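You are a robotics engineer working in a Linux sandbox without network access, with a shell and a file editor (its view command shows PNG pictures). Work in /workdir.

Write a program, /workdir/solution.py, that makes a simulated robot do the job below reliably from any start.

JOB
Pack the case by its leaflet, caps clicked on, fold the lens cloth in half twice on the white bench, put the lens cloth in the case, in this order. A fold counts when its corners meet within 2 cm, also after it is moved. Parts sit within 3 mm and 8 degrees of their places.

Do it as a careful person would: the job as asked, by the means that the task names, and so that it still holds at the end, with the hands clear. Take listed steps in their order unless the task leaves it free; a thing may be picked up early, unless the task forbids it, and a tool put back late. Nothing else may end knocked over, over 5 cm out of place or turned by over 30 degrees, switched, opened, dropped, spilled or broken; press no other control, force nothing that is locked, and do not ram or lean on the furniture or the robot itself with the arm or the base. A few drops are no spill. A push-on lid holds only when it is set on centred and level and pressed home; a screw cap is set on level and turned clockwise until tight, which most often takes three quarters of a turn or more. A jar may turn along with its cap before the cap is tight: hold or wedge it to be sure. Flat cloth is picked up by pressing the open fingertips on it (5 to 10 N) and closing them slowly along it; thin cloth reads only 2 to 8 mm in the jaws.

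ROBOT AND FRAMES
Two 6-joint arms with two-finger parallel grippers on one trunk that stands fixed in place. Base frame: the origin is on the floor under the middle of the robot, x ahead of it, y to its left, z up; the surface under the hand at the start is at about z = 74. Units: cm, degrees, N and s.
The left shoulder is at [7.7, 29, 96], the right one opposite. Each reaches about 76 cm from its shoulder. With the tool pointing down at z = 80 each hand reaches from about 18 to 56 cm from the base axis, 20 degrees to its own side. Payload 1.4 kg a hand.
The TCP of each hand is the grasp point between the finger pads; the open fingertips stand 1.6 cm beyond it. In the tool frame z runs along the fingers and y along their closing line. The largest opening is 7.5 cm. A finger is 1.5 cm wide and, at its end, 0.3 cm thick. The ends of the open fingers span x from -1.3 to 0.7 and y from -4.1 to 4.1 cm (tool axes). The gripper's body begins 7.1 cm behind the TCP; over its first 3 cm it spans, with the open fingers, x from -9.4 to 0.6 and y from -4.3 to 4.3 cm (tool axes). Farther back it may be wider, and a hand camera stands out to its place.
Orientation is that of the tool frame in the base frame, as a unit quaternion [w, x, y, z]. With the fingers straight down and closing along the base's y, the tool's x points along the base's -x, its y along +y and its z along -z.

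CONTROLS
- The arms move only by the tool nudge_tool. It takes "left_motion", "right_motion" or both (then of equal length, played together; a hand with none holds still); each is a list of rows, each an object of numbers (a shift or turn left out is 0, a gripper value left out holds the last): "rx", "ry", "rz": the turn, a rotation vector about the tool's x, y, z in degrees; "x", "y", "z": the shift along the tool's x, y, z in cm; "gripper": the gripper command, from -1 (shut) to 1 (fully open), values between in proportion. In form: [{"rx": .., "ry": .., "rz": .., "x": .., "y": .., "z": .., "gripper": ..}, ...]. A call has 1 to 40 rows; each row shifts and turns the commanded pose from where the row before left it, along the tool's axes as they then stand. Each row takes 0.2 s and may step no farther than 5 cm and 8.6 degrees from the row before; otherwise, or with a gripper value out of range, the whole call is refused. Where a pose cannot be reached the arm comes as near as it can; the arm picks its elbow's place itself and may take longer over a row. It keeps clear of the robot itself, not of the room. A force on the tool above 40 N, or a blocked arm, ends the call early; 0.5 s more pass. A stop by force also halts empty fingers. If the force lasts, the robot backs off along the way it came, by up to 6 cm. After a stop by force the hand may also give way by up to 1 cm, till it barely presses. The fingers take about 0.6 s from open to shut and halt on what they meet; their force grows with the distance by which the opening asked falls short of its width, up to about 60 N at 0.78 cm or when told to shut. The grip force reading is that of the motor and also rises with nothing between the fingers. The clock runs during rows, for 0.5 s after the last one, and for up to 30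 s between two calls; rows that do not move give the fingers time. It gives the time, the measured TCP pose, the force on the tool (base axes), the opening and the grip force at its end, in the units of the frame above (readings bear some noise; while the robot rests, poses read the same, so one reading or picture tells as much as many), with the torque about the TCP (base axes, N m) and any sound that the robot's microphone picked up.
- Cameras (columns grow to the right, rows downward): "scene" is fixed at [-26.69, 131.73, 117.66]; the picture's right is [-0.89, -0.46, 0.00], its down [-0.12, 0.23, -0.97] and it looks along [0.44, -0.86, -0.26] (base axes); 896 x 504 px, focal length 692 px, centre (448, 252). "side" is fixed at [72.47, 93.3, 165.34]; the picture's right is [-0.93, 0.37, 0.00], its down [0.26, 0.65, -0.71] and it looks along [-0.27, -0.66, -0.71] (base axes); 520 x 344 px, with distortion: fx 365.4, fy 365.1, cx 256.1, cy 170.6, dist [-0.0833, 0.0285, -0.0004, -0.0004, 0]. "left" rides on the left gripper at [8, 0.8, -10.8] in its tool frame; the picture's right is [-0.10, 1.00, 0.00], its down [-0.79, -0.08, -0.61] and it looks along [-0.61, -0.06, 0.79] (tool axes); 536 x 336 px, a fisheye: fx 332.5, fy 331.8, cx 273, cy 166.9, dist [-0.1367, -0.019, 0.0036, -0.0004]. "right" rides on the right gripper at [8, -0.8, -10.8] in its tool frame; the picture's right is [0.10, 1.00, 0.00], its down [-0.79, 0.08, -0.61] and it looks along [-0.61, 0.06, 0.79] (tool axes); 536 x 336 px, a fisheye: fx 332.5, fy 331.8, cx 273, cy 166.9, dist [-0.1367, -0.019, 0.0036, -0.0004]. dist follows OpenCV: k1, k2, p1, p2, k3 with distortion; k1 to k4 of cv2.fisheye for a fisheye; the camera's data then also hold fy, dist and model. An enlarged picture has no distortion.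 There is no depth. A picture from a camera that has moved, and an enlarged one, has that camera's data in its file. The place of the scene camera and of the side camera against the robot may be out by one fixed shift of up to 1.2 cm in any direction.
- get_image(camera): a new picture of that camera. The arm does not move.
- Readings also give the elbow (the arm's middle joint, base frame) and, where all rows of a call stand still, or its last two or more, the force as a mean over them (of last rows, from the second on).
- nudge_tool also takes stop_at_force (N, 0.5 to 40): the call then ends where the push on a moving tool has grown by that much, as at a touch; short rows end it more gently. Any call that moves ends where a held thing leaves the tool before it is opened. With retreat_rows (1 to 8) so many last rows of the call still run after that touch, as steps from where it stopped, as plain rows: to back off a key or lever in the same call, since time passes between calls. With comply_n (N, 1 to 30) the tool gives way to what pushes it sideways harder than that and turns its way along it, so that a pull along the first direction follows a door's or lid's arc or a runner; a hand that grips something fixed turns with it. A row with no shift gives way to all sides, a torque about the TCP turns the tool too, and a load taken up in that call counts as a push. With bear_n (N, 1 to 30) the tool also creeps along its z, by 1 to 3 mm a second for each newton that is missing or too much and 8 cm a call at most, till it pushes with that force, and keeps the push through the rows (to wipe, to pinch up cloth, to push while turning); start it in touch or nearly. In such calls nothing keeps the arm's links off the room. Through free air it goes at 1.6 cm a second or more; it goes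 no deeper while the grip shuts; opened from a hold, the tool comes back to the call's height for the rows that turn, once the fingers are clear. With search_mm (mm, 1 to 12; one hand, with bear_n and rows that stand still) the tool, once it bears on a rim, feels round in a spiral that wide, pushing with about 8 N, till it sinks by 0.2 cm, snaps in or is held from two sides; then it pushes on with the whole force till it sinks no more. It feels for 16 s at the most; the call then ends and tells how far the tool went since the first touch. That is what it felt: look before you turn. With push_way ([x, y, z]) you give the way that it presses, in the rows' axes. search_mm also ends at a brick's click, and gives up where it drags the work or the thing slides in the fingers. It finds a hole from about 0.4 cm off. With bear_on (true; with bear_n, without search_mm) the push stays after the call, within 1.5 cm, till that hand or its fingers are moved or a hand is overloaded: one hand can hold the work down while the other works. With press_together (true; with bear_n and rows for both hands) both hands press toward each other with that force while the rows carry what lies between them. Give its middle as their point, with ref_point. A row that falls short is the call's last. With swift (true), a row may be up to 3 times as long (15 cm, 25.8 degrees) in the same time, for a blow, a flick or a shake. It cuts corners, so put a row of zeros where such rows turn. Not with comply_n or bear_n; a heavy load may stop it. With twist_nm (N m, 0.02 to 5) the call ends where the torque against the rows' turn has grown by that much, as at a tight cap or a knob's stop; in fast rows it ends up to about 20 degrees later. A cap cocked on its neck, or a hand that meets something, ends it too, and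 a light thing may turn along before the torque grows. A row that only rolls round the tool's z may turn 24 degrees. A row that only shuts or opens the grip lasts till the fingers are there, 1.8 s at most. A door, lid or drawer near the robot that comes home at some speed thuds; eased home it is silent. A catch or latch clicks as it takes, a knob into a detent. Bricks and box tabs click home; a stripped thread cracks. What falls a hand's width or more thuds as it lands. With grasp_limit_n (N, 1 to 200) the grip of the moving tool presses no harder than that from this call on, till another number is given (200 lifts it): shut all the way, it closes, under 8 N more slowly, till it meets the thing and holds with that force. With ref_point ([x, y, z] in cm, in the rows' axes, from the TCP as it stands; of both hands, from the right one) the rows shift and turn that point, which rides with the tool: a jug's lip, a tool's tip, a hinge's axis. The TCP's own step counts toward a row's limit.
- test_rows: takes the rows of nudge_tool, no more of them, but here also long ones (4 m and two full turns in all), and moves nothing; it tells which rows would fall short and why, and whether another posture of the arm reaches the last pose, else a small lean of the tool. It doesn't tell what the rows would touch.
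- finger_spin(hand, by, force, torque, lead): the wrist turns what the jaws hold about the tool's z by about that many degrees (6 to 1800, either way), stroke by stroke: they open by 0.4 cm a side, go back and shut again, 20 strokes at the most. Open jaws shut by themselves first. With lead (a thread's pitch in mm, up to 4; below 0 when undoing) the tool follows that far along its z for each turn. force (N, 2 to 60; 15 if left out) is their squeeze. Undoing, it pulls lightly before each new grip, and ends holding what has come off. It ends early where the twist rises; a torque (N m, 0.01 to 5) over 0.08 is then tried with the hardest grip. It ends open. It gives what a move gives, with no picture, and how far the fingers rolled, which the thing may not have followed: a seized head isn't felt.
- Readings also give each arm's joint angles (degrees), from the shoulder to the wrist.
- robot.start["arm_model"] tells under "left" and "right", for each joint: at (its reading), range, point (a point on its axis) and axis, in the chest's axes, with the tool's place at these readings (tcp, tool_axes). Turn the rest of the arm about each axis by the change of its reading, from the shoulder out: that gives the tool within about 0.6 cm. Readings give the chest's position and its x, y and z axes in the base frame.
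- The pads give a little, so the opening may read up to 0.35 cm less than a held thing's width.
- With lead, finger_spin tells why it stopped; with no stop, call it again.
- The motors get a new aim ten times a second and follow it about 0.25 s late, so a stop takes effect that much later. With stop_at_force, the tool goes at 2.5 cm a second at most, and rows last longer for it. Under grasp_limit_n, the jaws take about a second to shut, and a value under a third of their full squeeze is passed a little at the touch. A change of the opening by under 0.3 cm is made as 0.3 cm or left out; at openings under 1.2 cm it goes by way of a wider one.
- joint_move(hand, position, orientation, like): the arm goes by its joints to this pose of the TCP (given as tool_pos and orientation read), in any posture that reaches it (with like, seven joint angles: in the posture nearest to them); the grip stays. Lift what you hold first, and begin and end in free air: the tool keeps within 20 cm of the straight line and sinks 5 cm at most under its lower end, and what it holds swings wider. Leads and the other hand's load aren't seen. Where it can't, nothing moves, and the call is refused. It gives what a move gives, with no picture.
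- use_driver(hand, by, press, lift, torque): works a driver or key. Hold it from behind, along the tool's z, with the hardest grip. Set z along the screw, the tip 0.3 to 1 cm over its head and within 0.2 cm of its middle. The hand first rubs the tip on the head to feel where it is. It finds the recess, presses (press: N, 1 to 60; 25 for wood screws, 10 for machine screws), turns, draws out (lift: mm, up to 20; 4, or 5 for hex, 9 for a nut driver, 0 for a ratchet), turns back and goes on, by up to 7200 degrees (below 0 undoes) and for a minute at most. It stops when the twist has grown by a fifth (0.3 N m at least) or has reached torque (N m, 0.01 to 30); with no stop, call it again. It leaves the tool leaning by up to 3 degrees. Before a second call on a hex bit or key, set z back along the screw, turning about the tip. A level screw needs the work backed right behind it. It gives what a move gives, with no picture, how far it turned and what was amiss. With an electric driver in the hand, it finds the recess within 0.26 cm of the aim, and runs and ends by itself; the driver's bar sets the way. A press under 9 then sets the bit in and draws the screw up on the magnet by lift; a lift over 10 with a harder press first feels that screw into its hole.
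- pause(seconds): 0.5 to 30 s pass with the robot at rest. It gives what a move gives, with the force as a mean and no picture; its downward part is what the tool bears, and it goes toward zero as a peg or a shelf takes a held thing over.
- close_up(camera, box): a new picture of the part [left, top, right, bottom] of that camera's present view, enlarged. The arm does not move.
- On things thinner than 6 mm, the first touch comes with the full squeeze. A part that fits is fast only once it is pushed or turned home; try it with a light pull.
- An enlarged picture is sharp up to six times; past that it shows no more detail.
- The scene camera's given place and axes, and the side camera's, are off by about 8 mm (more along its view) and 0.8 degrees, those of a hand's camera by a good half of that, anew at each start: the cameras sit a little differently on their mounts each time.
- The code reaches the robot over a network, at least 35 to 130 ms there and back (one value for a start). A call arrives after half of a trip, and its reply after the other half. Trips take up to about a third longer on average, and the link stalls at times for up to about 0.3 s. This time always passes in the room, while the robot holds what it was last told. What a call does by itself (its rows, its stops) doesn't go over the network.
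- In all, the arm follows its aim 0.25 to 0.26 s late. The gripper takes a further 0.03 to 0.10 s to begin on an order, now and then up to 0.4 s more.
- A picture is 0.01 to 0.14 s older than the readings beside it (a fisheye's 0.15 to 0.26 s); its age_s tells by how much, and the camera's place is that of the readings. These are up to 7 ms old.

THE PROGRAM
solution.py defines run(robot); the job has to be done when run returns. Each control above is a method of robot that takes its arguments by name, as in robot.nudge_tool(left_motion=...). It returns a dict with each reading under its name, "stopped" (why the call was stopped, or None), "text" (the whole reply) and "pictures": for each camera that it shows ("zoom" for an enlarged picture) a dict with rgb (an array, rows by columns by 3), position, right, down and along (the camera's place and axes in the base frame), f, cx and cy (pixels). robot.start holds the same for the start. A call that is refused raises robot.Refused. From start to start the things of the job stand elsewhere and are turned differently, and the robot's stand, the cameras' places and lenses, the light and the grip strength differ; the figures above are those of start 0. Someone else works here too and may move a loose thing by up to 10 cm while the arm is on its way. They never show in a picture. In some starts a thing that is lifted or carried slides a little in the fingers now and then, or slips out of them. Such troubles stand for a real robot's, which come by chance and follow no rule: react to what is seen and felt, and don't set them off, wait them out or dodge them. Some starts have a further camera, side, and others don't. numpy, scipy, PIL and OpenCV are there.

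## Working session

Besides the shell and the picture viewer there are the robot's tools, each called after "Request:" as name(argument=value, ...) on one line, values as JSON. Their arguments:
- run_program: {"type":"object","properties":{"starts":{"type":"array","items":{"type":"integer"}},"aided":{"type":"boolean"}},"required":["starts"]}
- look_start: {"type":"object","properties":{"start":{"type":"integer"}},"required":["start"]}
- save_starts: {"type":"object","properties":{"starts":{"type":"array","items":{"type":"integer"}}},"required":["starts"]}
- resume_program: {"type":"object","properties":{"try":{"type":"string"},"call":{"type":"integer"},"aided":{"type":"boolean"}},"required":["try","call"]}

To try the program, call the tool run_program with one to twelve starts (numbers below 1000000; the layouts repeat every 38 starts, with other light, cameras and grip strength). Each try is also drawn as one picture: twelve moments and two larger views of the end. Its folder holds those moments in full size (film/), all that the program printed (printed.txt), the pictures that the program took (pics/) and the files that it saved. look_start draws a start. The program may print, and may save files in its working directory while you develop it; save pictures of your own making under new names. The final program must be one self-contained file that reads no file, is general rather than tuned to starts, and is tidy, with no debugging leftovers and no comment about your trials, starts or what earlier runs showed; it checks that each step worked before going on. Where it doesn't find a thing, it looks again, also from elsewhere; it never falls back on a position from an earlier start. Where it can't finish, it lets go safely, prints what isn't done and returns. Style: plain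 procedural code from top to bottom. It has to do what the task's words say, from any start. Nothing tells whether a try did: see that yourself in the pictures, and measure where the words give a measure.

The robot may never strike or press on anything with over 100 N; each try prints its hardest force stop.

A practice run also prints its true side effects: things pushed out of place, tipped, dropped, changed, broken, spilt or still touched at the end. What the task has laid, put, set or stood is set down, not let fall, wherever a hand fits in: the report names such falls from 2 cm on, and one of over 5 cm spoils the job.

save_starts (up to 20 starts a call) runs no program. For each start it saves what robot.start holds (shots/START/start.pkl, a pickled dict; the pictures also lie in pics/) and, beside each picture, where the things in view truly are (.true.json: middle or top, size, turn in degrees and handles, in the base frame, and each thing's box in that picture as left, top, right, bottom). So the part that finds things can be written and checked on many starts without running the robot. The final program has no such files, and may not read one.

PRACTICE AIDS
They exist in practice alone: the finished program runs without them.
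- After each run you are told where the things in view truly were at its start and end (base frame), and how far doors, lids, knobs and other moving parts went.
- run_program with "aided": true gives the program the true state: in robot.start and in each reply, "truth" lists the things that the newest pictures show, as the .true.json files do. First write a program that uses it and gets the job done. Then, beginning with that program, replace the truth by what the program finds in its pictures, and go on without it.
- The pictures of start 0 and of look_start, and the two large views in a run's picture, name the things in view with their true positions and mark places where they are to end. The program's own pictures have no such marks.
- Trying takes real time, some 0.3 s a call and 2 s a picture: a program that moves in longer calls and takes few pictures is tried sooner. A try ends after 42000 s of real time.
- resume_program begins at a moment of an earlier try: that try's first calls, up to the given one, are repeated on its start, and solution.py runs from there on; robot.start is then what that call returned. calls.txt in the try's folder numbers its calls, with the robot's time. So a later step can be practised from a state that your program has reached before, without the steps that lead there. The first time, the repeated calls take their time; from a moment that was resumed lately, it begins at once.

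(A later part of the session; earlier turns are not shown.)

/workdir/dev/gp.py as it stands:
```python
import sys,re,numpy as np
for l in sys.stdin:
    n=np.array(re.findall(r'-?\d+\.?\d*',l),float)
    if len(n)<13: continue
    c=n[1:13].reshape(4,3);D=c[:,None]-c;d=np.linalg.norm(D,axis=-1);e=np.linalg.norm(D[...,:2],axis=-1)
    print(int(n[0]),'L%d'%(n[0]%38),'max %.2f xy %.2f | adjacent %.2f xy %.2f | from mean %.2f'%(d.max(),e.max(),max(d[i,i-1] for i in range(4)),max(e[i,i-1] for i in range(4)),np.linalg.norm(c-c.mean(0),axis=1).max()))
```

Request:
run_program(starts=[4524,4527,4530,4533,4536,4539,4542,4545,4548,4551,4554,4557])

```text
start 4524: the program ran to its end; ended at 998 s after 662 calls; force stops 0; side effects: none; picture: runs/131_start4524/film.png
truly, at the start (base frame, cm): polish tin middle [32.6, -22.6, 75.6], turned 166.0 degrees; eye loupe middle [41.4, -40.7, 75.8], turned 97.0 degrees; lens brush middle [21.5, -10.8, 77.8], turned -116.0 degrees; dust blower middle [25.6, -33.8, 78.6], turned 62.0 degrees; swab tube middle [23.6, 0.8, 77.5], turned -37.0 degrees; lens cleaner middle [33.2, -13.3, 78.1], turned -110.0 degrees; cleaner cap middle [32.9, 4.2, 75.3], turned -62.0 degrees; swab cap middle [28.1, -8.2, 74.7], turned 176.0 degrees; polish cap middle [24.5, -19.0, 74.6], turned 15.0 degrees; lens cloth middle [42.8, 28.2, 74.0], its own corners [[23.9, 36.8, 74.1], [33.8, 10.5, 74.1], [60.5, 19.9, 74.1], [50.7, 46.2, 74.1]], 100% lying open; white bench top [54.0, 3.5, 74.0], turned -90.0 degrees; case top [48.0, -20.9, 74.5], turned -90.0 degrees; blue case middle [48.0, -14.5, 75.2], turned -90.0 degrees
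truly, at the end (base frame, cm): polish tin middle [41.8, -1.9, 76.1], turned -167.0 degrees; eye loupe middle [41.8, -8.0, 76.3], turned 157.0 degrees; lens brush middle [48.0, -1.8, 78.3], turned -7.0 degrees; dust blower middle [48.0, -8.0, 79.1], turned 161.0 degrees; swab tube middle [54.2, -1.9, 77.9], turned -118.0 degrees; lens cleaner middle [54.2, -8.1, 78.6], turned -120.0 degrees; cleaner cap middle [54.2, -8.1, 82.0], turned -92.0 degrees; swab cap middle [54.2, -1.9, 81.2], turned -134.0 degrees; polish cap middle [41.8, -1.9, 77.5], turned 54.0 degrees; lens cloth middle [47.9, -21.0, 74.9], its own corners [[42.3, -29.2, 74.6], [41.3, -28.6, 75.8], [43.7, -29.3, 75.2], [40.6, -25.6, 74.6]], 27% lying open; white bench top [54.0, 3.5, 74.0], turned -90.0 degrees; case top [48.0, -20.9, 74.5], turned -90.0 degrees

start 4527: the program ran to its end; ended at 679 s after 551 calls; force stops 1, the hardest at 56 N; side effects: none; picture: runs/131_start4527/film.png
truly, at the start (base frame, cm): polish tin middle [38.4, -30.8, 75.6], turned 38.0 degrees; eye loupe middle [37.1, -14.2, 75.8], turned -1.0 degrees; lens brush middle [30.1, -13.9, 77.8], turned -83.0 degrees; dust blower middle [44.8, -44.4, 78.6], turned 178.0 degrees; swab tube middle [28.4, -23.6, 77.5], turned 72.0 degrees; lens cleaner middle [37.7, -4.5, 78.1], turned 145.0 degrees; cleaner cap middle [31.8, 7.7, 75.3], turned 27.0 degrees; swab cap middle [33.0, 2.2, 74.7], turned 22.0 degrees; polish cap middle [36.9, -22.5, 74.6], turned -29.0 degrees; lens cloth middle [47.9, 27.9, 74.0], its own corners [[32.5, 41.6, 74.1], [34.2, 13.5, 74.1], [62.5, 14.7, 74.1], [60.8, 42.8, 74.1]], 100% lying open; white bench top [59.0, 3.5, 74.0], turned -90.0 degrees; case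 top [53.0, -20.9, 74.5], turned -90.0 degrees; blue case middle [53.0, -14.5, 75.2], turned -90.0 degrees
truly, at the end (base frame, cm): polish tin middle [46.9, -1.8, 76.1], turned 88.0 degrees; eye loupe middle [46.9, -8.0, 76.3], turned 9.0 degrees; lens brush middle [53.0, -2.0, 78.3], turned -113.0 degrees; dust blower middle [53.0, -8.1, 79.1], turned -132.0 degrees; swab tube middle [59.2, -1.9, 77.9], turned 0.0 degrees; lens cleaner middle [59.3, -8.1, 78.6], turned 124.0 degrees; cleaner cap middle [31.8, 7.7, 75.3], turned 27.0 degrees; swab cap middle [56.0, -4.3, 77.3], turned -59.0 degrees; polish cap middle [46.9, -1.8, 77.5], turned -1.0 degrees; lens cloth middle [47.9, 27.9, 74.0], its own corners [[32.5, 41.6, 74.1], [34.2, 13.5, 74.1], [62.5, 14.7, 74.1], [60.8, 42.8, 74.1]], 100% lying open; white bench top [59.0, 3.5, 74.0], turned -90.0 degrees; case top [53.0, -20.9, 74.5], turned -90.0 degrees; blue case middle [53.0, -14.5, 75.2], turned -90.0 degrees; leaflet middle [76.2, -0.9, 87.3], turned -96.0 degrees
Not done: packing the case, folding the cloth, putting the cloth in the case, as the swab cap does not get into its place.

start 4530: the program ran to its end; ended at 1031 s after 701 calls; force stops 0; side effects: none; picture: runs/131_start4530/film.png
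truly, at the start (base frame, cm): polish tin middle [41.1, -10.8, 75.6], turned -3.0 degrees; eye loupe middle [34.8, -17.7, 75.8], turned 104.0 degrees; lens brush middle [42.3, -1.6, 77.8], turned 65.0 degrees; dust blower middle [47.3, -39.2, 78.6], turned 63.0 degrees; swab tube middle [33.3, -25.3, 77.5], turned -130.0 degrees; lens cleaner middle [42.4, -24.7, 78.1], turned -38.0 degrees; cleaner cap middle [41.7, 9.1, 75.3], turned -91.0 degrees; swab cap middle [32.6, 3.0, 74.7], turned 162.0 degrees; polish cap middle [43.9, -18.2, 74.6], turned 85.0 degrees; lens cloth middle [54.9, 33.3, 74.0], its own corners [[37.9, 45.0, 74.1], [43.1, 17.3, 74.1], [71.0, 22.0, 74.1], [65.9, 49.7, 74.1]], 100% lying open; white bench top [64.0, 8.5, 74.0], turned -90.0 degrees; case top [58.0, -15.9, 74.5], turned -90.0 degrees; blue case middle [58.0, -9.5, 75.2], turned -90.0 degrees
truly, at the end (base frame, cm): polish tin middle [51.9, 3.2, 76.1], turned 27.0 degrees; eye loupe middle [51.8, -3.0, 76.3], turned 134.0 degrees; lens brush middle [58.0, 3.2, 78.3], turned 72.0 degrees; dust blower middle [58.0, -3.0, 79.1], turned 109.0 degrees; swab tube middle [64.2, 3.2, 77.9], turned -91.0 degrees; lens cleaner middle [64.3, -3.1, 78.6], turned -19.0 degrees; cleaner cap middle [64.3, -3.1, 82.0], turned -119.0 degrees; swab cap middle [64.2, 3.2, 81.2], turned -152.0 degrees; polish cap middle [51.9, 3.2, 77.5], turned 115.0 degrees; lens cloth middle [59.2, -15.6, 75.1], its own corners [[52.3, -22.6, 74.7], [52.2, -22.0, 75.7], [53.7, -22.3, 75.5], [52.8, -22.2, 74.6]], 25% lying open; white bench top [64.0, 8.5, 74.0], turned -90.0 degrees; case top [58.0, -15.9, 74.5], turned -90.0 degrees

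start 4533: the program ran to its end; ended at 288 s after 154 calls; force stops 0; side effects: none; picture: runs/131_start4533/film.png
truly, at the start (base frame, cm): polish tin middle [38.0, -22.0, 75.6], turned -149.0 degrees; eye loupe middle [39.4, -46.9, 75.8], turned -65.0 degrees; lens brush middle [28.4, -19.5, 77.8], turned 173.0 degrees; dust blower middle [30.0, -39.6, 78.6], turned -156.0 degrees; swab tube middle [38.0, -32.6, 77.5], turned -173.0 degrees; lens cleaner middle [34.2, -14.1, 78.1], turned 105.0 degrees; cleaner cap middle [33.0, -5.1, 75.3], turned 153.0 degrees; swab cap middle [38.8, -6.2, 74.7], turned -56.0 degrees; polish cap middle [29.2, -28.3, 74.6], turned 79.0 degrees; lens cloth middle [51.2, 20.3, 74.0], its own corners [[39.4, 37.3, 74.1], [34.4, 9.7, 74.1], [62.2, 4.1, 74.1], [67.3, 31.7, 74.1]], 100% lying open; white bench top [59.0, -6.5, 74.0], turned -90.0 degrees; case top [53.0, -30.9, 74.5], turned -90.0 degrees; blue case middle [53.0, -24.5, 75.2], turned -90.0 degrees
truly, at the end (base frame, cm): 
Not done: packing the case, folding the cloth, putting the cloth in the case, as the tin does not get into its place.

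start 4536: the program ran to its end; ended at 1017 s after 727 calls; force stops 0; side effects: none; picture: runs/131_start4536/film.png
truly, at the start (base frame, cm): polish tin middle [41.4, -38.1, 75.6], turned -83.0 degrees; eye loupe middle [48.7, -14.3, 75.8], turned -99.0 degrees; lens brush middle [47.9, -7.1, 77.8], turned -152.0 degrees; dust blower middle [57.4, -45.2, 78.6], turned 39.0 degrees; swab tube middle [49.5, -30.1, 77.5], turned 164.0 degrees; lens cleaner middle [42.0, -27.0, 78.1], turned -85.0 degrees; cleaner cap middle [38.3, 5.8, 75.3], turned 114.0 degrees; swab cap middle [45.7, 2.6, 74.7], turned -108.0 degrees; polish cap middle [39.2, -13.2, 74.6], turned -110.0 degrees; lens cloth middle [58.0, 28.8, 74.0], its own corners [[45.1, 44.9, 74.1], [41.9, 17.0, 74.1], [70.0, 13.3, 74.1], [73.3, 41.2, 74.1]], 100% lying open; white bench top [69.0, 3.5, 74.0], turned -90.0 degrees; case top [63.0, -20.9, 74.5], turned -90.0 degrees; blue case middle [63.0, -14.5, 75.2], turned -90.0 degrees
truly, at the end (base frame, cm): polish tin middle [57.0, -1.9, 76.1], turned -5.0 degrees; eye loupe middle [56.8, -8.2, 76.3], turned -79.0 degrees; lens brush middle [63.1, -1.9, 78.3], turned -172.0 degrees; dust blower middle [63.1, -8.1, 79.1], turned 76.0 degrees; swab tube middle [69.3, -2.0, 77.9], turned -175.0 degrees; lens cleaner middle [69.2, -8.1, 78.6], turned -87.0 degrees; cleaner cap middle [69.2, -8.1, 82.0], turned 84.0 degrees; swab cap middle [69.3, -2.0, 81.2], turned -128.0 degrees; polish cap middle [57.0, -1.9, 77.5], turned -110.0 degrees; lens cloth middle [63.2, -21.5, 75.0], its own corners [[55.7, -27.6, 74.7], [55.9, -27.6, 75.5], [56.6, -28.1, 75.8], [56.8, -27.6, 74.6]], 26% lying open; white bench top [69.0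, 3.5, 74.0], turned -90.0 degrees; case top [63.0, -20.9, 74.5], turned -90.0 degrees

start 4539: the program ran to its end; ended at 928 s after 650 calls; force stops 0; side effects: none; picture: runs/131_start4539/film.png
truly, at the start (base frame, cm): polish tin middle [37.8, -42.3, 75.6], turned 170.0 degrees; eye loupe middle [52.1, -38.0, 75.8], turned 61.0 degrees; lens brush middle [33.4, -20.7, 77.8], turned -178.0 degrees; dust blower middle [26.5, -35.7, 78.6], turned -104.0 degrees; swab tube middle [35.1, -14.1, 77.5], turned -96.0 degrees; lens cleaner middle [31.0, -0.3, 78.1], turned -169.0 degrees; cleaner cap middle [26.5, 12.0, 75.3], turned -49.0 degrees; swab cap middle [30.2, -7.4, 74.7], turned -78.0 degrees; polish cap middle [22.6, -23.3, 74.6], turned 27.0 degrees; lens cloth middle [46.8, 22.6, 74.0], its own corners [[31.0, 35.9, 74.1], [33.4, 7.9, 74.1], [61.7, 9.8, 74.1], [59.3, 37.8, 74.1]], 100% lying open; white bench top [54.0, 3.5, 74.0], turned -90.0 degrees; case top [48.0, -20.9, 74.5], turned -90.0 degrees; blue case middle [48.0, -14.5, 75.2], turned -90.0 degrees; leaflet middle [71.1, -16.2, 87.3], turned -87.0 degrees
truly, at the end (base frame, cm): polish tin middle [41.9, -1.9, 76.1], turned -136.0 degrees; eye loupe middle [41.8, -8.0, 76.3], turned 111.0 degrees; lens brush middle [48.0, -1.9, 78.3], turned -168.0 degrees; dust blower middle [48.0, -8.1, 79.1], turned -4.0 degrees; swab tube middle [54.3, -2.0, 77.9], turned -116.0 degrees; lens cleaner middle [54.3, -8.1, 78.6], turned 161.0 degrees; cleaner cap middle [54.3, -8.1, 82.0], turned -99.0 degrees; swab cap middle [54.3, -2.0, 81.2], turned -107.0 degrees; polish cap middle [41.9, -1.9, 77.5], turned 96.0 degrees; lens cloth middle [48.7, -21.4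, 75.0], its own corners [[41.5, -29.1, 74.7], [42.0, -27.4, 75.6], [43.4, -28.0, 75.9], [42.2, -28.4, 74.6]], 27% lying open; white bench top [54.0, 3.5, 74.0], turned -90.0 degrees; case top [48.0, -20.9, 74.5], turned -90.0 degrees

start 4542: the program ran to its end; ended at 914 s after 622 calls; force stops 0; side effects: none; picture: runs/131_start4542/film.png
truly, at the start (base frame, cm): polish tin middle [48.5, -44.5, 75.6], turned -157.0 degrees; eye loupe middle [29.4, -19.4, 75.8], turned -100.0 degrees; lens brush middle [37.5, -23.1, 77.8], turned -100.0 degrees; dust blower middle [34.7, -49.8, 78.6], turned 31.0 degrees; swab tube middle [38.4, -15.5, 77.5], turned 24.0 degrees; lens cleaner middle [31.7, 11.7, 78.1], turned -66.0 degrees; cleaner cap middle [33.9, -9.4, 75.3], turned 130.0 degrees; swab cap middle [28.3, -13.3, 74.7], turned -19.0 degrees; polish cap middle [31.8, -37.3, 74.6], turned -16.0 degrees; lens cloth middle [51.4, 20.1, 74.0], its own corners [[36.2, 34.0, 74.1], [37.4, 5.9, 74.1], [65.7, 6.6, 74.1], [64.6, 34.7, 74.1]], 100% lying open; white bench top [59.0, -1.5, 74.0], turned -90.0 degrees; case top [53.0, -25.9, 74.5], turned -90.0 degrees; blue case middle [53.0, -19.5, 75.2], turned -90.0 degrees
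truly, at the end (base frame, cm): polish tin middle [46.8, -6.8, 76.1], turned -88.0 degrees; eye loupe middle [46.8, -13.1, 76.3], turned -120.0 degrees; lens brush middle [53.0, -7.0, 78.3], turned -91.0 degrees; dust blower middle [53.0, -13.0, 79.1], turned 90.0 degrees; swab tube middle [59.3, -6.9, 77.9], turned 14.0 degrees; lens cleaner middle [59.3, -13.1, 78.6], turned -107.0 degrees; cleaner cap middle [59.3, -13.1, 82.0], turned 119.0 degrees; swab cap middle [59.3, -6.9, 81.2], turned -79.0 degrees; polish cap middle [46.8, -6.8, 77.5], turned 44.0 degrees; lens cloth middle [53.6, -26.9, 75.0], its own corners [[46.9, -34.6, 74.7], [47.3, -34.0, 75.5], [49.0, -34.2, 75.7], [47.3, -33.7, 74.6]], 25% lying open; white bench top [59.0, -1.5, 74.0], turned -90.0 degrees; case top [53.0, -25.9, 74.5], turned -90.0 degrees; lamp hood middle [47.5, 78.0, 76.8], turned -90.0 degrees

start 4545: the program ran to its end; ended at 1417 s after 937 calls; force stops 0; side effects: none; picture: runs/131_start4545/film.png
truly, at the start (base frame, cm): polish tin middle [35.1, -39.2, 75.6], turned 99.0 degrees; eye loupe middle [44.4, -17.0, 75.8], turned 0.0 degrees; lens brush middle [43.0, -9.6, 77.8], turned -24.0 degrees; dust blower middle [37.4, -20.7, 78.6], turned -95.0 degrees; swab tube middle [32.8, -27.6, 77.5], turned -59.0 degrees; lens cleaner middle [43.8, -31.3, 78.1], turned 73.0 degrees; cleaner cap middle [41.1, 3.3, 75.3], turned -56.0 degrees; swab cap middle [33.9, 7.1, 74.7], turned -25.0 degrees; polish cap middle [33.4, -12.1, 74.6], turned 20.0 degrees; lens cloth middle [51.1, 27.5, 74.0], its own corners [[40.8, 45.5, 74.1], [33.4, 18.4, 74.1], [60.6, 10.4, 74.1], [68.1, 37.5, 74.1]], 100% lying open; white bench top [64.0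, 3.5, 74.0], turned -90.0 degrees; case top [58.0, -20.9, 74.5], turned -90.0 degrees; blue case middle [58.0, -14.5, 75.2], turned -90.0 degrees
truly, at the end (base frame, cm): polish tin middle [51.4, -2.0, 76.1], turned 161.0 degrees; eye loupe middle [51.3, -8.1, 76.3], turned 27.0 degrees; lens brush middle [57.5, -1.9, 78.3], turned -34.0 degrees; dust blower middle [57.5, -8.0, 79.1], turned -95.0 degrees; swab tube middle [63.7, -1.9, 77.9], turned -8.0 degrees; lens cleaner middle [63.7, -8.0, 78.6], turned 58.0 degrees; cleaner cap middle [63.7, -8.0, 82.0], turned -78.0 degrees; swab cap middle [63.7, -1.9, 81.2], turned -64.0 degrees; polish cap middle [51.4, -2.0, 77.5], turned 41.0 degrees; lens cloth middle [58.1, -19.8, 75.2], its own corners [[50.9, -25.4, 74.6], [50.7, -26.0, 76.0], [52.1, -26.9, 75.2], [51.2, -23.5, 74.6]], 26% lying open; white bench top [64.0, 3.5, 74.0], turned -90.0 degrees; case top [57.6, -20.9, 74.5], turned -89.0 degrees

start 4548: the program ran to its end; ended at 808 s after 601 calls; force stops 0; side effects: none; picture: runs/131_start4548/film.png
truly, at the start (base frame, cm): polish tin middle [24.5, -43.8, 75.6], turned -166.0 degrees; eye loupe middle [31.7, -46.7, 75.8], turned -68.0 degrees; lens brush middle [36.9, -8.7, 77.8], turned 71.0 degrees; dust blower middle [27.4, -25.4, 78.6], turned -96.0 degrees; swab tube middle [21.1, -27.7, 77.5], turned 174.0 degrees; lens cleaner middle [30.7, -11.7, 78.1], turned -71.0 degrees; cleaner cap middle [26.6, -4.8, 75.3], turned -125.0 degrees; swab cap middle [34.0, -21.4, 74.7], turned 68.0 degrees; polish cap middle [30.3, -33.4, 74.6], turned 87.0 degrees; lens cloth middle [45.2, 15.0, 74.0], its own corners [[28.1, 26.5, 74.1], [33.5, -1.1,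 74.1], [61.4, 3.9, 74.1], [56.0, 31.5, 74.1]], 100% lying open; white bench top [54.0, -11.5, 74.0], turned -90.0 degrees; case top [48.0, -35.9, 74.5], turned -90.0 degrees; blue case middle [48.0, -29.5, 75.2], turned -90.0 degrees
truly, at the end (base frame, cm): polish tin middle [41.9, -16.8, 76.1], turned -27.0 degrees; eye loupe middle [41.8, -23.0, 76.3], turned 12.0 degrees; lens brush middle [48.1, -16.9, 78.3], turned 59.0 degrees; dust blower middle [48.0, -23.1, 79.1], turned -90.0 degrees; swab tube middle [54.3, -16.9, 77.9], turned -37.0 degrees; lens cleaner middle [54.2, -23.1, 78.6], turned -101.0 degrees; cleaner cap middle [54.2, -23.1, 82.0], turned 175.0 degrees; swab cap middle [54.3, -16.9, 81.2], turned 67.0 degrees; polish cap middle [41.9, -16.8, 77.5], turned 136.0 degrees; lens cloth middle [47.9, -35.4, 75.1], its own corners [[40.6, -41.2, 74.7], [40.0, -41.0, 75.7], [40.7, -41.3, 75.8], [41.3, -41.1, 74.6]], 25% lying open; white bench top [54.0, -11.5, 74.0], turned -90.0 degrees; case top [48.0, -35.9, 74.5], turned -90.0 degrees; lamp hood middle [42.5, 68.0, 76.8], turned -90.0 degrees; spot lens middle [32.5, 71.5, 74.5], turned -90.0 degrees; lamp hood middle [52.5, 68.0, 76.8], turned -90.0 degrees; blue case middle [48.0, -29.5, 75.2], turned -90.0 degrees

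start 4551: the program ran to its end; ended at 946 s after 666 calls; force stops 0; side effects: none; picture: runs/131_start4551/film.png
truly, at the start (base frame, cm): polish tin middle [25.9, -26.0, 75.6], turned 179.0 degrees; eye loupe middle [32.0, -10.4, 75.8], turned 112.0 degrees; lens brush middle [24.5, -18.6, 77.8], turned 26.0 degrees; dust blower middle [32.3, -31.4, 78.6], turned 1.0 degrees; swab tube middle [32.1, -19.3, 77.5], turned 110.0 degrees; lens cleaner middle [32.8, 7.2, 78.1], turned -161.0 degrees; cleaner cap middle [24.3, 6.0, 75.3], turned -158.0 degrees; swab cap middle [30.3, 0.8, 74.7], turned -142.0 degrees; polish cap middle [24.1, -11.2, 74.6], turned 35.0 degrees; lens cloth middle [44.4, 26.0, 74.0], its own corners [[31.5, 42.1, 74.1], [28.4, 14.1, 74.1], [56.5, 10.5, 74.1], [59.6, 38.5, 74.1]], 100% lying open; white bench top [54.0, 8.5, 74.0], turned -90.0 degrees; case top [48.0, -15.9, 74.5], turned -90.0 degrees; blue case middle [48.0, -9.5, 75.2], turned -90.0 degrees; leaflet middle [72.2, -1.8, 87.3], turned -88.0 degrees
truly, at the end (base frame, cm): polish tin middle [41.8, 3.1, 76.1], turned 137.0 degrees; eye loupe middle [41.9, -3.1, 76.3], turned 112.0 degrees; lens brush middle [48.1, 3.1, 78.3], turned 85.0 degrees; dust blower middle [48.0, -3.1, 79.1], turned 60.0 degrees; swab tube middle [54.2, 3.0, 77.9], turned 150.0 degrees; lens cleaner middle [54.3, -3.1, 78.6], turned 177.0 degrees; cleaner cap middle [54.3, -3.1, 82.0], turned 151.0 degrees; swab cap middle [54.2, 3.0, 81.2], turned -123.0 degrees; polish cap middle [41.8, 3.1, 77.5], turned 85.0 degrees; lens cloth middle [46.8, -15.9, 75.0], its own corners [[39.0, -22.6, 74.6], [39.4, -21.9, 75.3], [40.7, -22.3, 75.2], [39.4, -21.3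, 74.6]], 25% lying open; white bench top [54.0, 8.5, 74.0], turned -90.0 degrees; case top [48.0, -15.9, 74.5], turned -90.0 degrees; red thumb nut middle [47.0, -76.0, 74.7], turned -90.0 degrees

start 4554: the program ran to its end; ended at 1401 s after 1100 calls; force stops 0; side effects: none; picture: runs/131_start4554/film.png
truly, at the start (base frame, cm): polish tin middle [41.6, -33.9, 75.6], turned -5.0 degrees; eye loupe middle [52.6, -34.5, 75.8], turned 4.0 degrees; lens brush middle [45.0, -6.5, 77.8], turned -9.0 degrees; dust blower middle [44.0, -24.6, 78.6], turned -57.0 degrees; swab tube middle [35.5, -24.6, 77.5], turned 35.0 degrees; lens cleaner middle [59.0, 5.3, 78.1], turned 174.0 degrees; cleaner cap middle [47.2, 4.3, 75.3], turned -125.0 degrees; swab cap middle [36.9, -13.1, 74.7], turned 117.0 degrees; polish cap middle [46.2, -16.9, 74.6], turned 167.0 degrees; lens cloth middle [58.4, 30.7, 74.0], its own corners [[44.4, 45.8, 74.1], [43.3, 17.7, 74.1], [71.6, 16.1, 74.1], [72.7, 44.2, 74.1]], 100% lying open; white bench top [69.0, 3.5, 74.0], turned -90.0 degrees; case top [63.0, -20.9, 74.5], turned -90.0 degrees
truly, at the end (base frame, cm): polish tin middle [56.7, -1.9, 76.1], turned 43.0 degrees; eye loupe middle [56.8, -8.0, 76.3], turned -6.0 degrees; lens brush middle [63.1, -1.9, 78.3], turned -29.0 degrees; dust blower middle [63.1, -8.1, 79.1], turned -50.0 degrees; swab tube middle [69.2, -1.9, 77.9], turned -23.0 degrees; lens cleaner middle [69.3, -8.1, 78.6], turned 154.0 degrees; cleaner cap middle [69.3, -8.1, 82.0], turned -137.0 degrees; swab cap middle [69.2, -1.9, 81.2], turned 67.0 degrees; polish cap middle [56.7, -1.9, 77.5], turned -174.0 degrees; lens cloth middle [64.5, -21.8, 75.2], its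 own corners [[59.0, -29.2, 74.6], [59.3, -29.9, 75.7], [59.9, -29.9, 75.8], [59.0, -28.4, 74.6]], 26% lying open; white bench top [69.0, 3.5, 74.0], turned -90.0 degrees; case top [63.0, -20.9, 74.5], turned -90.0 degrees

start 4557: the program ran to its end; ended at 918 s after 604 calls; force stops 0; side effects: none; picture: runs/131_start4557/film.png
truly, at the start (base frame, cm): polish tin middle [42.4, -46.5, 75.6], turned -84.0 degrees; eye loupe middle [34.4, -21.3, 75.8], turned -54.0 degrees; lens brush middle [31.7, 1.8, 77.8], turned -61.0 degrees; dust blower middle [31.6, -42.0, 78.6], turned 90.0 degrees; swab tube middle [38.7, -5.6, 77.5], turned -95.0 degrees; lens cleaner middle [35.1, -28.4, 78.1], turned 59.0 degrees; cleaner cap middle [28.1, -3.3, 75.3], turned -80.0 degrees; swab cap middle [30.6, -13.3, 74.7], turned 41.0 degrees; polish cap middle [27.3, -26.2, 74.6], turned -177.0 degrees; lens cloth middle [53.5, 21.8, 74.0], its own corners [[36.6, 33.7, 74.1], [41.5, 6.0, 74.1], [69.5, 10.3, 74.1], [64.7, 38.0, 74.1]], 100% lying open; white bench top [59.0, -1.5, 74.0], turned -90.0 degrees; case top [53.0, -25.9, 74.5], turned -90.0 degrees; blue case middle [53.0, -19.5, 75.2], turned -90.0 degrees
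truly, at the end (base frame, cm): polish tin middle [46.8, -6.9, 76.1], turned 15.0 degrees; eye loupe middle [46.9, -13.0, 76.3], turned -25.0 degrees; lens brush middle [53.0, -7.0, 78.3], turned -92.0 degrees; dust blower middle [53.0, -13.1, 79.1], turned 149.0 degrees; swab tube middle [59.3, -6.9, 77.9], turned -127.0 degrees; lens cleaner middle [59.3, -13.1, 78.6], turned 76.0 degrees; cleaner cap middle [59.3, -13.1, 82.0], turned -141.0 degrees; swab cap middle [59.3, -6.9, 81.2], turned -10.0 degrees; polish cap middle [46.8, -6.9, 77.5], turned 132.0 degrees; lens cloth middle [52.9, -25.8, 75.1], its own corners [[46.0, -32.6, 74.7], [46.0, -31.7, 75.3], [46.3, -32.2, 75.8], [46.3, -32.4, 74.6]], 24% lying open; white bench top [59.0, -1.5, 74.0], turned -90.0 degrees; case top [53.0, -25.9, 74.5], turned -90.0 degrees; lamp hood middle [47.5, 78.0, 76.8], turned -90.0 degrees
```

```bash
cd /workdir/dev; python3 gp.py <<'E'
4524 [[42.3, -29.2, 74.6], [41.3, -28.6, 75.8], [43.7, -29.3, 75.2], [40.6, -25.6, 74.6]]
4530 [[52.3, -22.6, 74.7], [52.2, -22.0, 75.7], [53.7, -22.3, 75.5], [52.8, -22.2, 74.6]]
4536 [[55.7, -27.6, 74.7], [55.9, -27.6, 75.5], [56.6, -28.1, 75.8], [56.8, -27.6, 74.6]]
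4539 [[41.5, -29.1, 74.7], [42.0, -27.4, 75.6], [43.4, -28.0, 75.9], [42.2, -28.4, 74.6]]
4542 [[46.9, -34.6, 74.7], [47.3, -34.0, 75.5], [49.0, -34.2, 75.7], [47.3, -33.7, 74.6]]
4545 [[50.9, -25.4, 74.6], [50.7, -26.0, 76.0], [52.1, -26.9, 75.2], [51.2, -23.5, 74.6]]
4548 [[40.6, -41.2, 74.7], [40.0, -41.0, 75.7], [40.7, -41.3, 75.8], [41.3, -41.1, 74.6]]
4551 [[39.0, -22.6, 74.6], [39.4, -21.9, 75.3], [40.7, -22.3, 75.2], [39.4, -21.3, 74.6]]
4554 [[59.0, -29.2, 74.6], [59.3, -29.9, 75.7], [59.9, -29.9, 75.8], [59.0, -28.4, 74.6]]
4557 [[46.0, -32.6, 74.7], [46.0, -31.7, 75.3], [46.3, -32.2, 75.8], [46.3, -32.4, 74.6]]
E
ls ../runs/131_start4533 ../runs/131_start4533/pics; cat ../runs/131_start4533/calls.txt | cut -c1-200 | head -160
```

```text
4524 L2 max 4.86 xy 4.83 | adjacent 4.86 xy 4.83 | from mean 2.95
4530 L8 max 1.64 xy 1.53 | adjacent 1.54 xy 1.53 | from mean 1.02
4536 L14 max 1.51 xy 1.10 | adjacent 1.32 xy 1.10 | from mean 0.83
4539 L17 max 2.50 xy 2.20 | adjacent 1.99 xy 1.77 | from mean 1.34
4542 L20 max 2.36 xy 2.14 | adjacent 2.09 xy 1.77 | from mean 1.49
4545 L23 max 3.57 xy 3.52 | adjacent 3.57 xy 3.52 | from mean 2.01
4548 L26 max 1.71 xy 1.30 | adjacent 1.36 xy 0.76 | from mean 0.89
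4551 L29 max 1.83 xy 1.73 | adjacent 1.75 xy 1.64 | from mean 1.14
4554 L32 max 2.12 xy 1.75 | adjacent 2.12 xy 1.75 | from mean 1.15
4557 L35 max 1.22 xy 0.90 | adjacent 1.22 xy 0.90 | from mean 0.72
../runs/131_start4533:
calls.txt
film
film.png
pics
printed.txt
solution.py

../runs/131_start4533/pics:
000_left.json
000_left.png
000_right.json
000_right.png
000_scene.json
000_scene.png
000_side.json
000_side.png
006_right.json
006_right.png
008_right.json
008_right.png
011_right.json
011_right.png
013_right.json
013_right.png
016_right.json
016_right.png
018_right.json
018_right.png
021_right.json
021_right.png
023_right.json
023_right.png
028_left.json
028_left.png
030_left.json
030_left.png
033_left.json
033_left.png
035_left.json
035_left.png
038_left.json
038_left.png
040_left.json
040_left.png
043_left.json
043_left.png
047_right.json
047_right.png
048_zoom.json
048_zoom.png
051_right.json
051_right.png
052_zoom.json
052_zoom.png
062_right.json
062_right.png
063_zoom.json
063_zoom.png
064_left.json
064_left.png
065_zoom.json
065_zoom.png
073_right.json
073_right.png
074_zoom.json
074_zoom.png
075_left.json
075_left.png
076_zoom.json
076_zoom.png
082_right.json
082_right.png
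083_zoom.json
083_zoom.png
084_left.json
084_left.png
085_zoom.json
085_zoom.png
090_right.json
090_right.png
091_zoom.json
091_zoom.png
092_left.json
092_left.png
093_zoom.json
093_zoom.png
095_right.json
095_right.png
096_zoom.json
096_zoom.png
099_right.json
099_right.png
100_zoom.json
100_zoom.png
115_right.json
115_right.png
117_right.json
117_right.png
120_right.json
120_right.png
122_right.json
122_right.png
124_right.json
124_right.png
128_left.json
128_left.png
132_right.json
132_right.png
133_zoom.json
133_zoom.png
138_right.json
138_right.png
139_zoom.json
139_zoom.png
149_right.json
149_right.png
151_right.json
151_right.png
153_right.json
153_right.png
156_right.json
156_right.png
158_right.json
158_right.png
160_right.json
160_right.png
163_right.json
163_right.png
167_left.json
167_left.png
171_right.json
171_right.png
173_right.json
173_right.png
175_right.json
175_right.png
177_right.json
177_right.png
180_right.json
180_right.png
184_left.json
184_left.png
1 1.1 s joint_move
2 1.9 s joint_move
3 6.5 s nudge_tool
4 8.0 s nudge_tool
5 8.0 s get_image
6 10.3 s nudge_tool
7 10.3 s get_image
8 12.8 s nudge_tool
9 12.8 s get_image
10 16.1 s nudge_tool
11 16.1 s get_image
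12 18.6 s nudge_tool
13 18.7 s get_image
14 22.0 s nudge_tool
15 22.1 s get_image
16 24.9 s nudge_tool
17 24.9 s get_image
18 28.1 s nudge_tool
19 28.1 s get_image
20 32.6 s nudge_tool
21 38.5 s nudge_tool
22 38.6 s get_image
23 41.8 s nudge_tool
24 41.8 s get_image
25 45.3 s nudge_tool
26 45.3 s get_image
27 47.5 s nudge_tool
28 47.6 s get_image
29 50.8 s nudge_tool
30 50.8 s get_image
31 53.8 s nudge_tool
32 53.9 s get_image
33 56.5 s nudge_tool
34 56.5 s get_image
35 76.9 s nudge_tool
36 81.1 s nudge_tool
37 81.2 s get_image
38 81.4 s close_up
39 82.6 s nudge_tool
40 82.7 s get_image
41 83.0 s close_up
42 84.0 s nudge_tool
43 84.8 s nudge_tool
44 85.6 s nudge_tool
45 86.3 s nudge_tool
46 87.9 s nudge_tool
47 89.3 s nudge_tool
48 93.8 s nudge_tool
49 94.0 s get_image
50 94.2 s close_up
51 94.4 s get_image
52 94.7 s close_up
53 95.8 s nudge_tool
54 97.0 s nudge_tool
55 97.8 s nudge_tool
56 98.5 s nudge_tool
57 99.3 s nudge_tool
58 100.1 s nudge_tool
59 100.1 s get_image
60 100.4 s close_up
61 100.6 s get_image
62 100.8 s close_up
63 102.5 s nudge_tool
64 103.7 s nudge_tool
65 105.6 s nudge_tool
66 106.6 s nudge_tool
67 106.7 s get_image
68 106.9 s close_up
69 107.1 s get_image
70 107.3 s close_up
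71 109.1 s nudge_tool
72 110.2 s nudge_tool
73 111.8 s nudge_tool
74 111.9 s get_image
75 112.1 s close_up
76 112.5 s get_image
77 112.7 s close_up
78 115.0 s nudge_tool
79 115.0 s get_image
80 115.3 s close_up
81 116.5 s nudge_tool
82 117.3 s nudge_tool
83 117.3 s get_image
84 117.6 s close_up
85 118.9 s nudge_tool
86 119.7 s nudge_tool
87 121.5 s nudge_tool
88 122.8 s nudge_tool
89 126.4 s nudge_tool
90 127.2 s joint_move
91 128.0 s joint_move
92 129.3 s nudge_tool
93 130.7 s nudge_tool
94 132.4 s nudge_tool
95 137.6 s nudge_tool
96 137.7 s get_image
97 144.4 s nudge_tool
98 144.5 s get_image
99 149.9 s nudge_tool
100 150.0 s get_image
101 154.3 s nudge_tool
102 154.4 s get_image
103 157.6 s nudge_tool
104 157.6 s get_image
105 165.2 s nudge_tool
106 172.3 s nudge_tool
107 172.4 s get_image
108 183.1 s nudge_tool
109 189.4 s nudge_tool
110 189.4 s get_image
111 189.6 s close_up
112 192.2 s nudge_tool
113 192.9 s nudge_tool
114 193.7 s nudge_tool
115 193.8 s get_image
116 193.9 s close_up
117 195.3 s nudge_tool
118 196.1 s nudge_tool
119 196.9 s nudge_tool
120 199.4 s nudge_tool
121 200.8 s nudge_tool
122 202.2 s nudge_tool
123 203.9 s nudge_tool
124 207.2 s nudge_tool
125 207.3 s get_image
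126 210.6 s nudge_tool
127 210.7 s get_image
128 214.6 s nudge_tool
129 214.7 s get_image
130 217.4 s nudge_tool
131 217.5 s get_image
132 221.5 s nudge_tool
133 221.6 s get_image
134 225.7 s nudge_tool
135 225.7 s get_image
136 229.0 s nudge_tool
137 229.1 s get_image
138 236.9 s nudge_tool
139 244.3 s nudge_tool
140 244.4 s get_image
141 254.8 s nudge_tool
142 258.2 s nudge_tool
143 258.2 s get_image
144 261.4 s nudge_tool
145 261.4 s get_image
146 265.2 s nudge_tool
147 265.2 s get_image
148 269.8 s nudge_tool
149 269.8 s get_image
150 273.2 s nudge_tool
151 273.3 s get_image
152 281.0 s nudge_tool
153 288.3 s nudge_tool
154 288.3 s get_image
```

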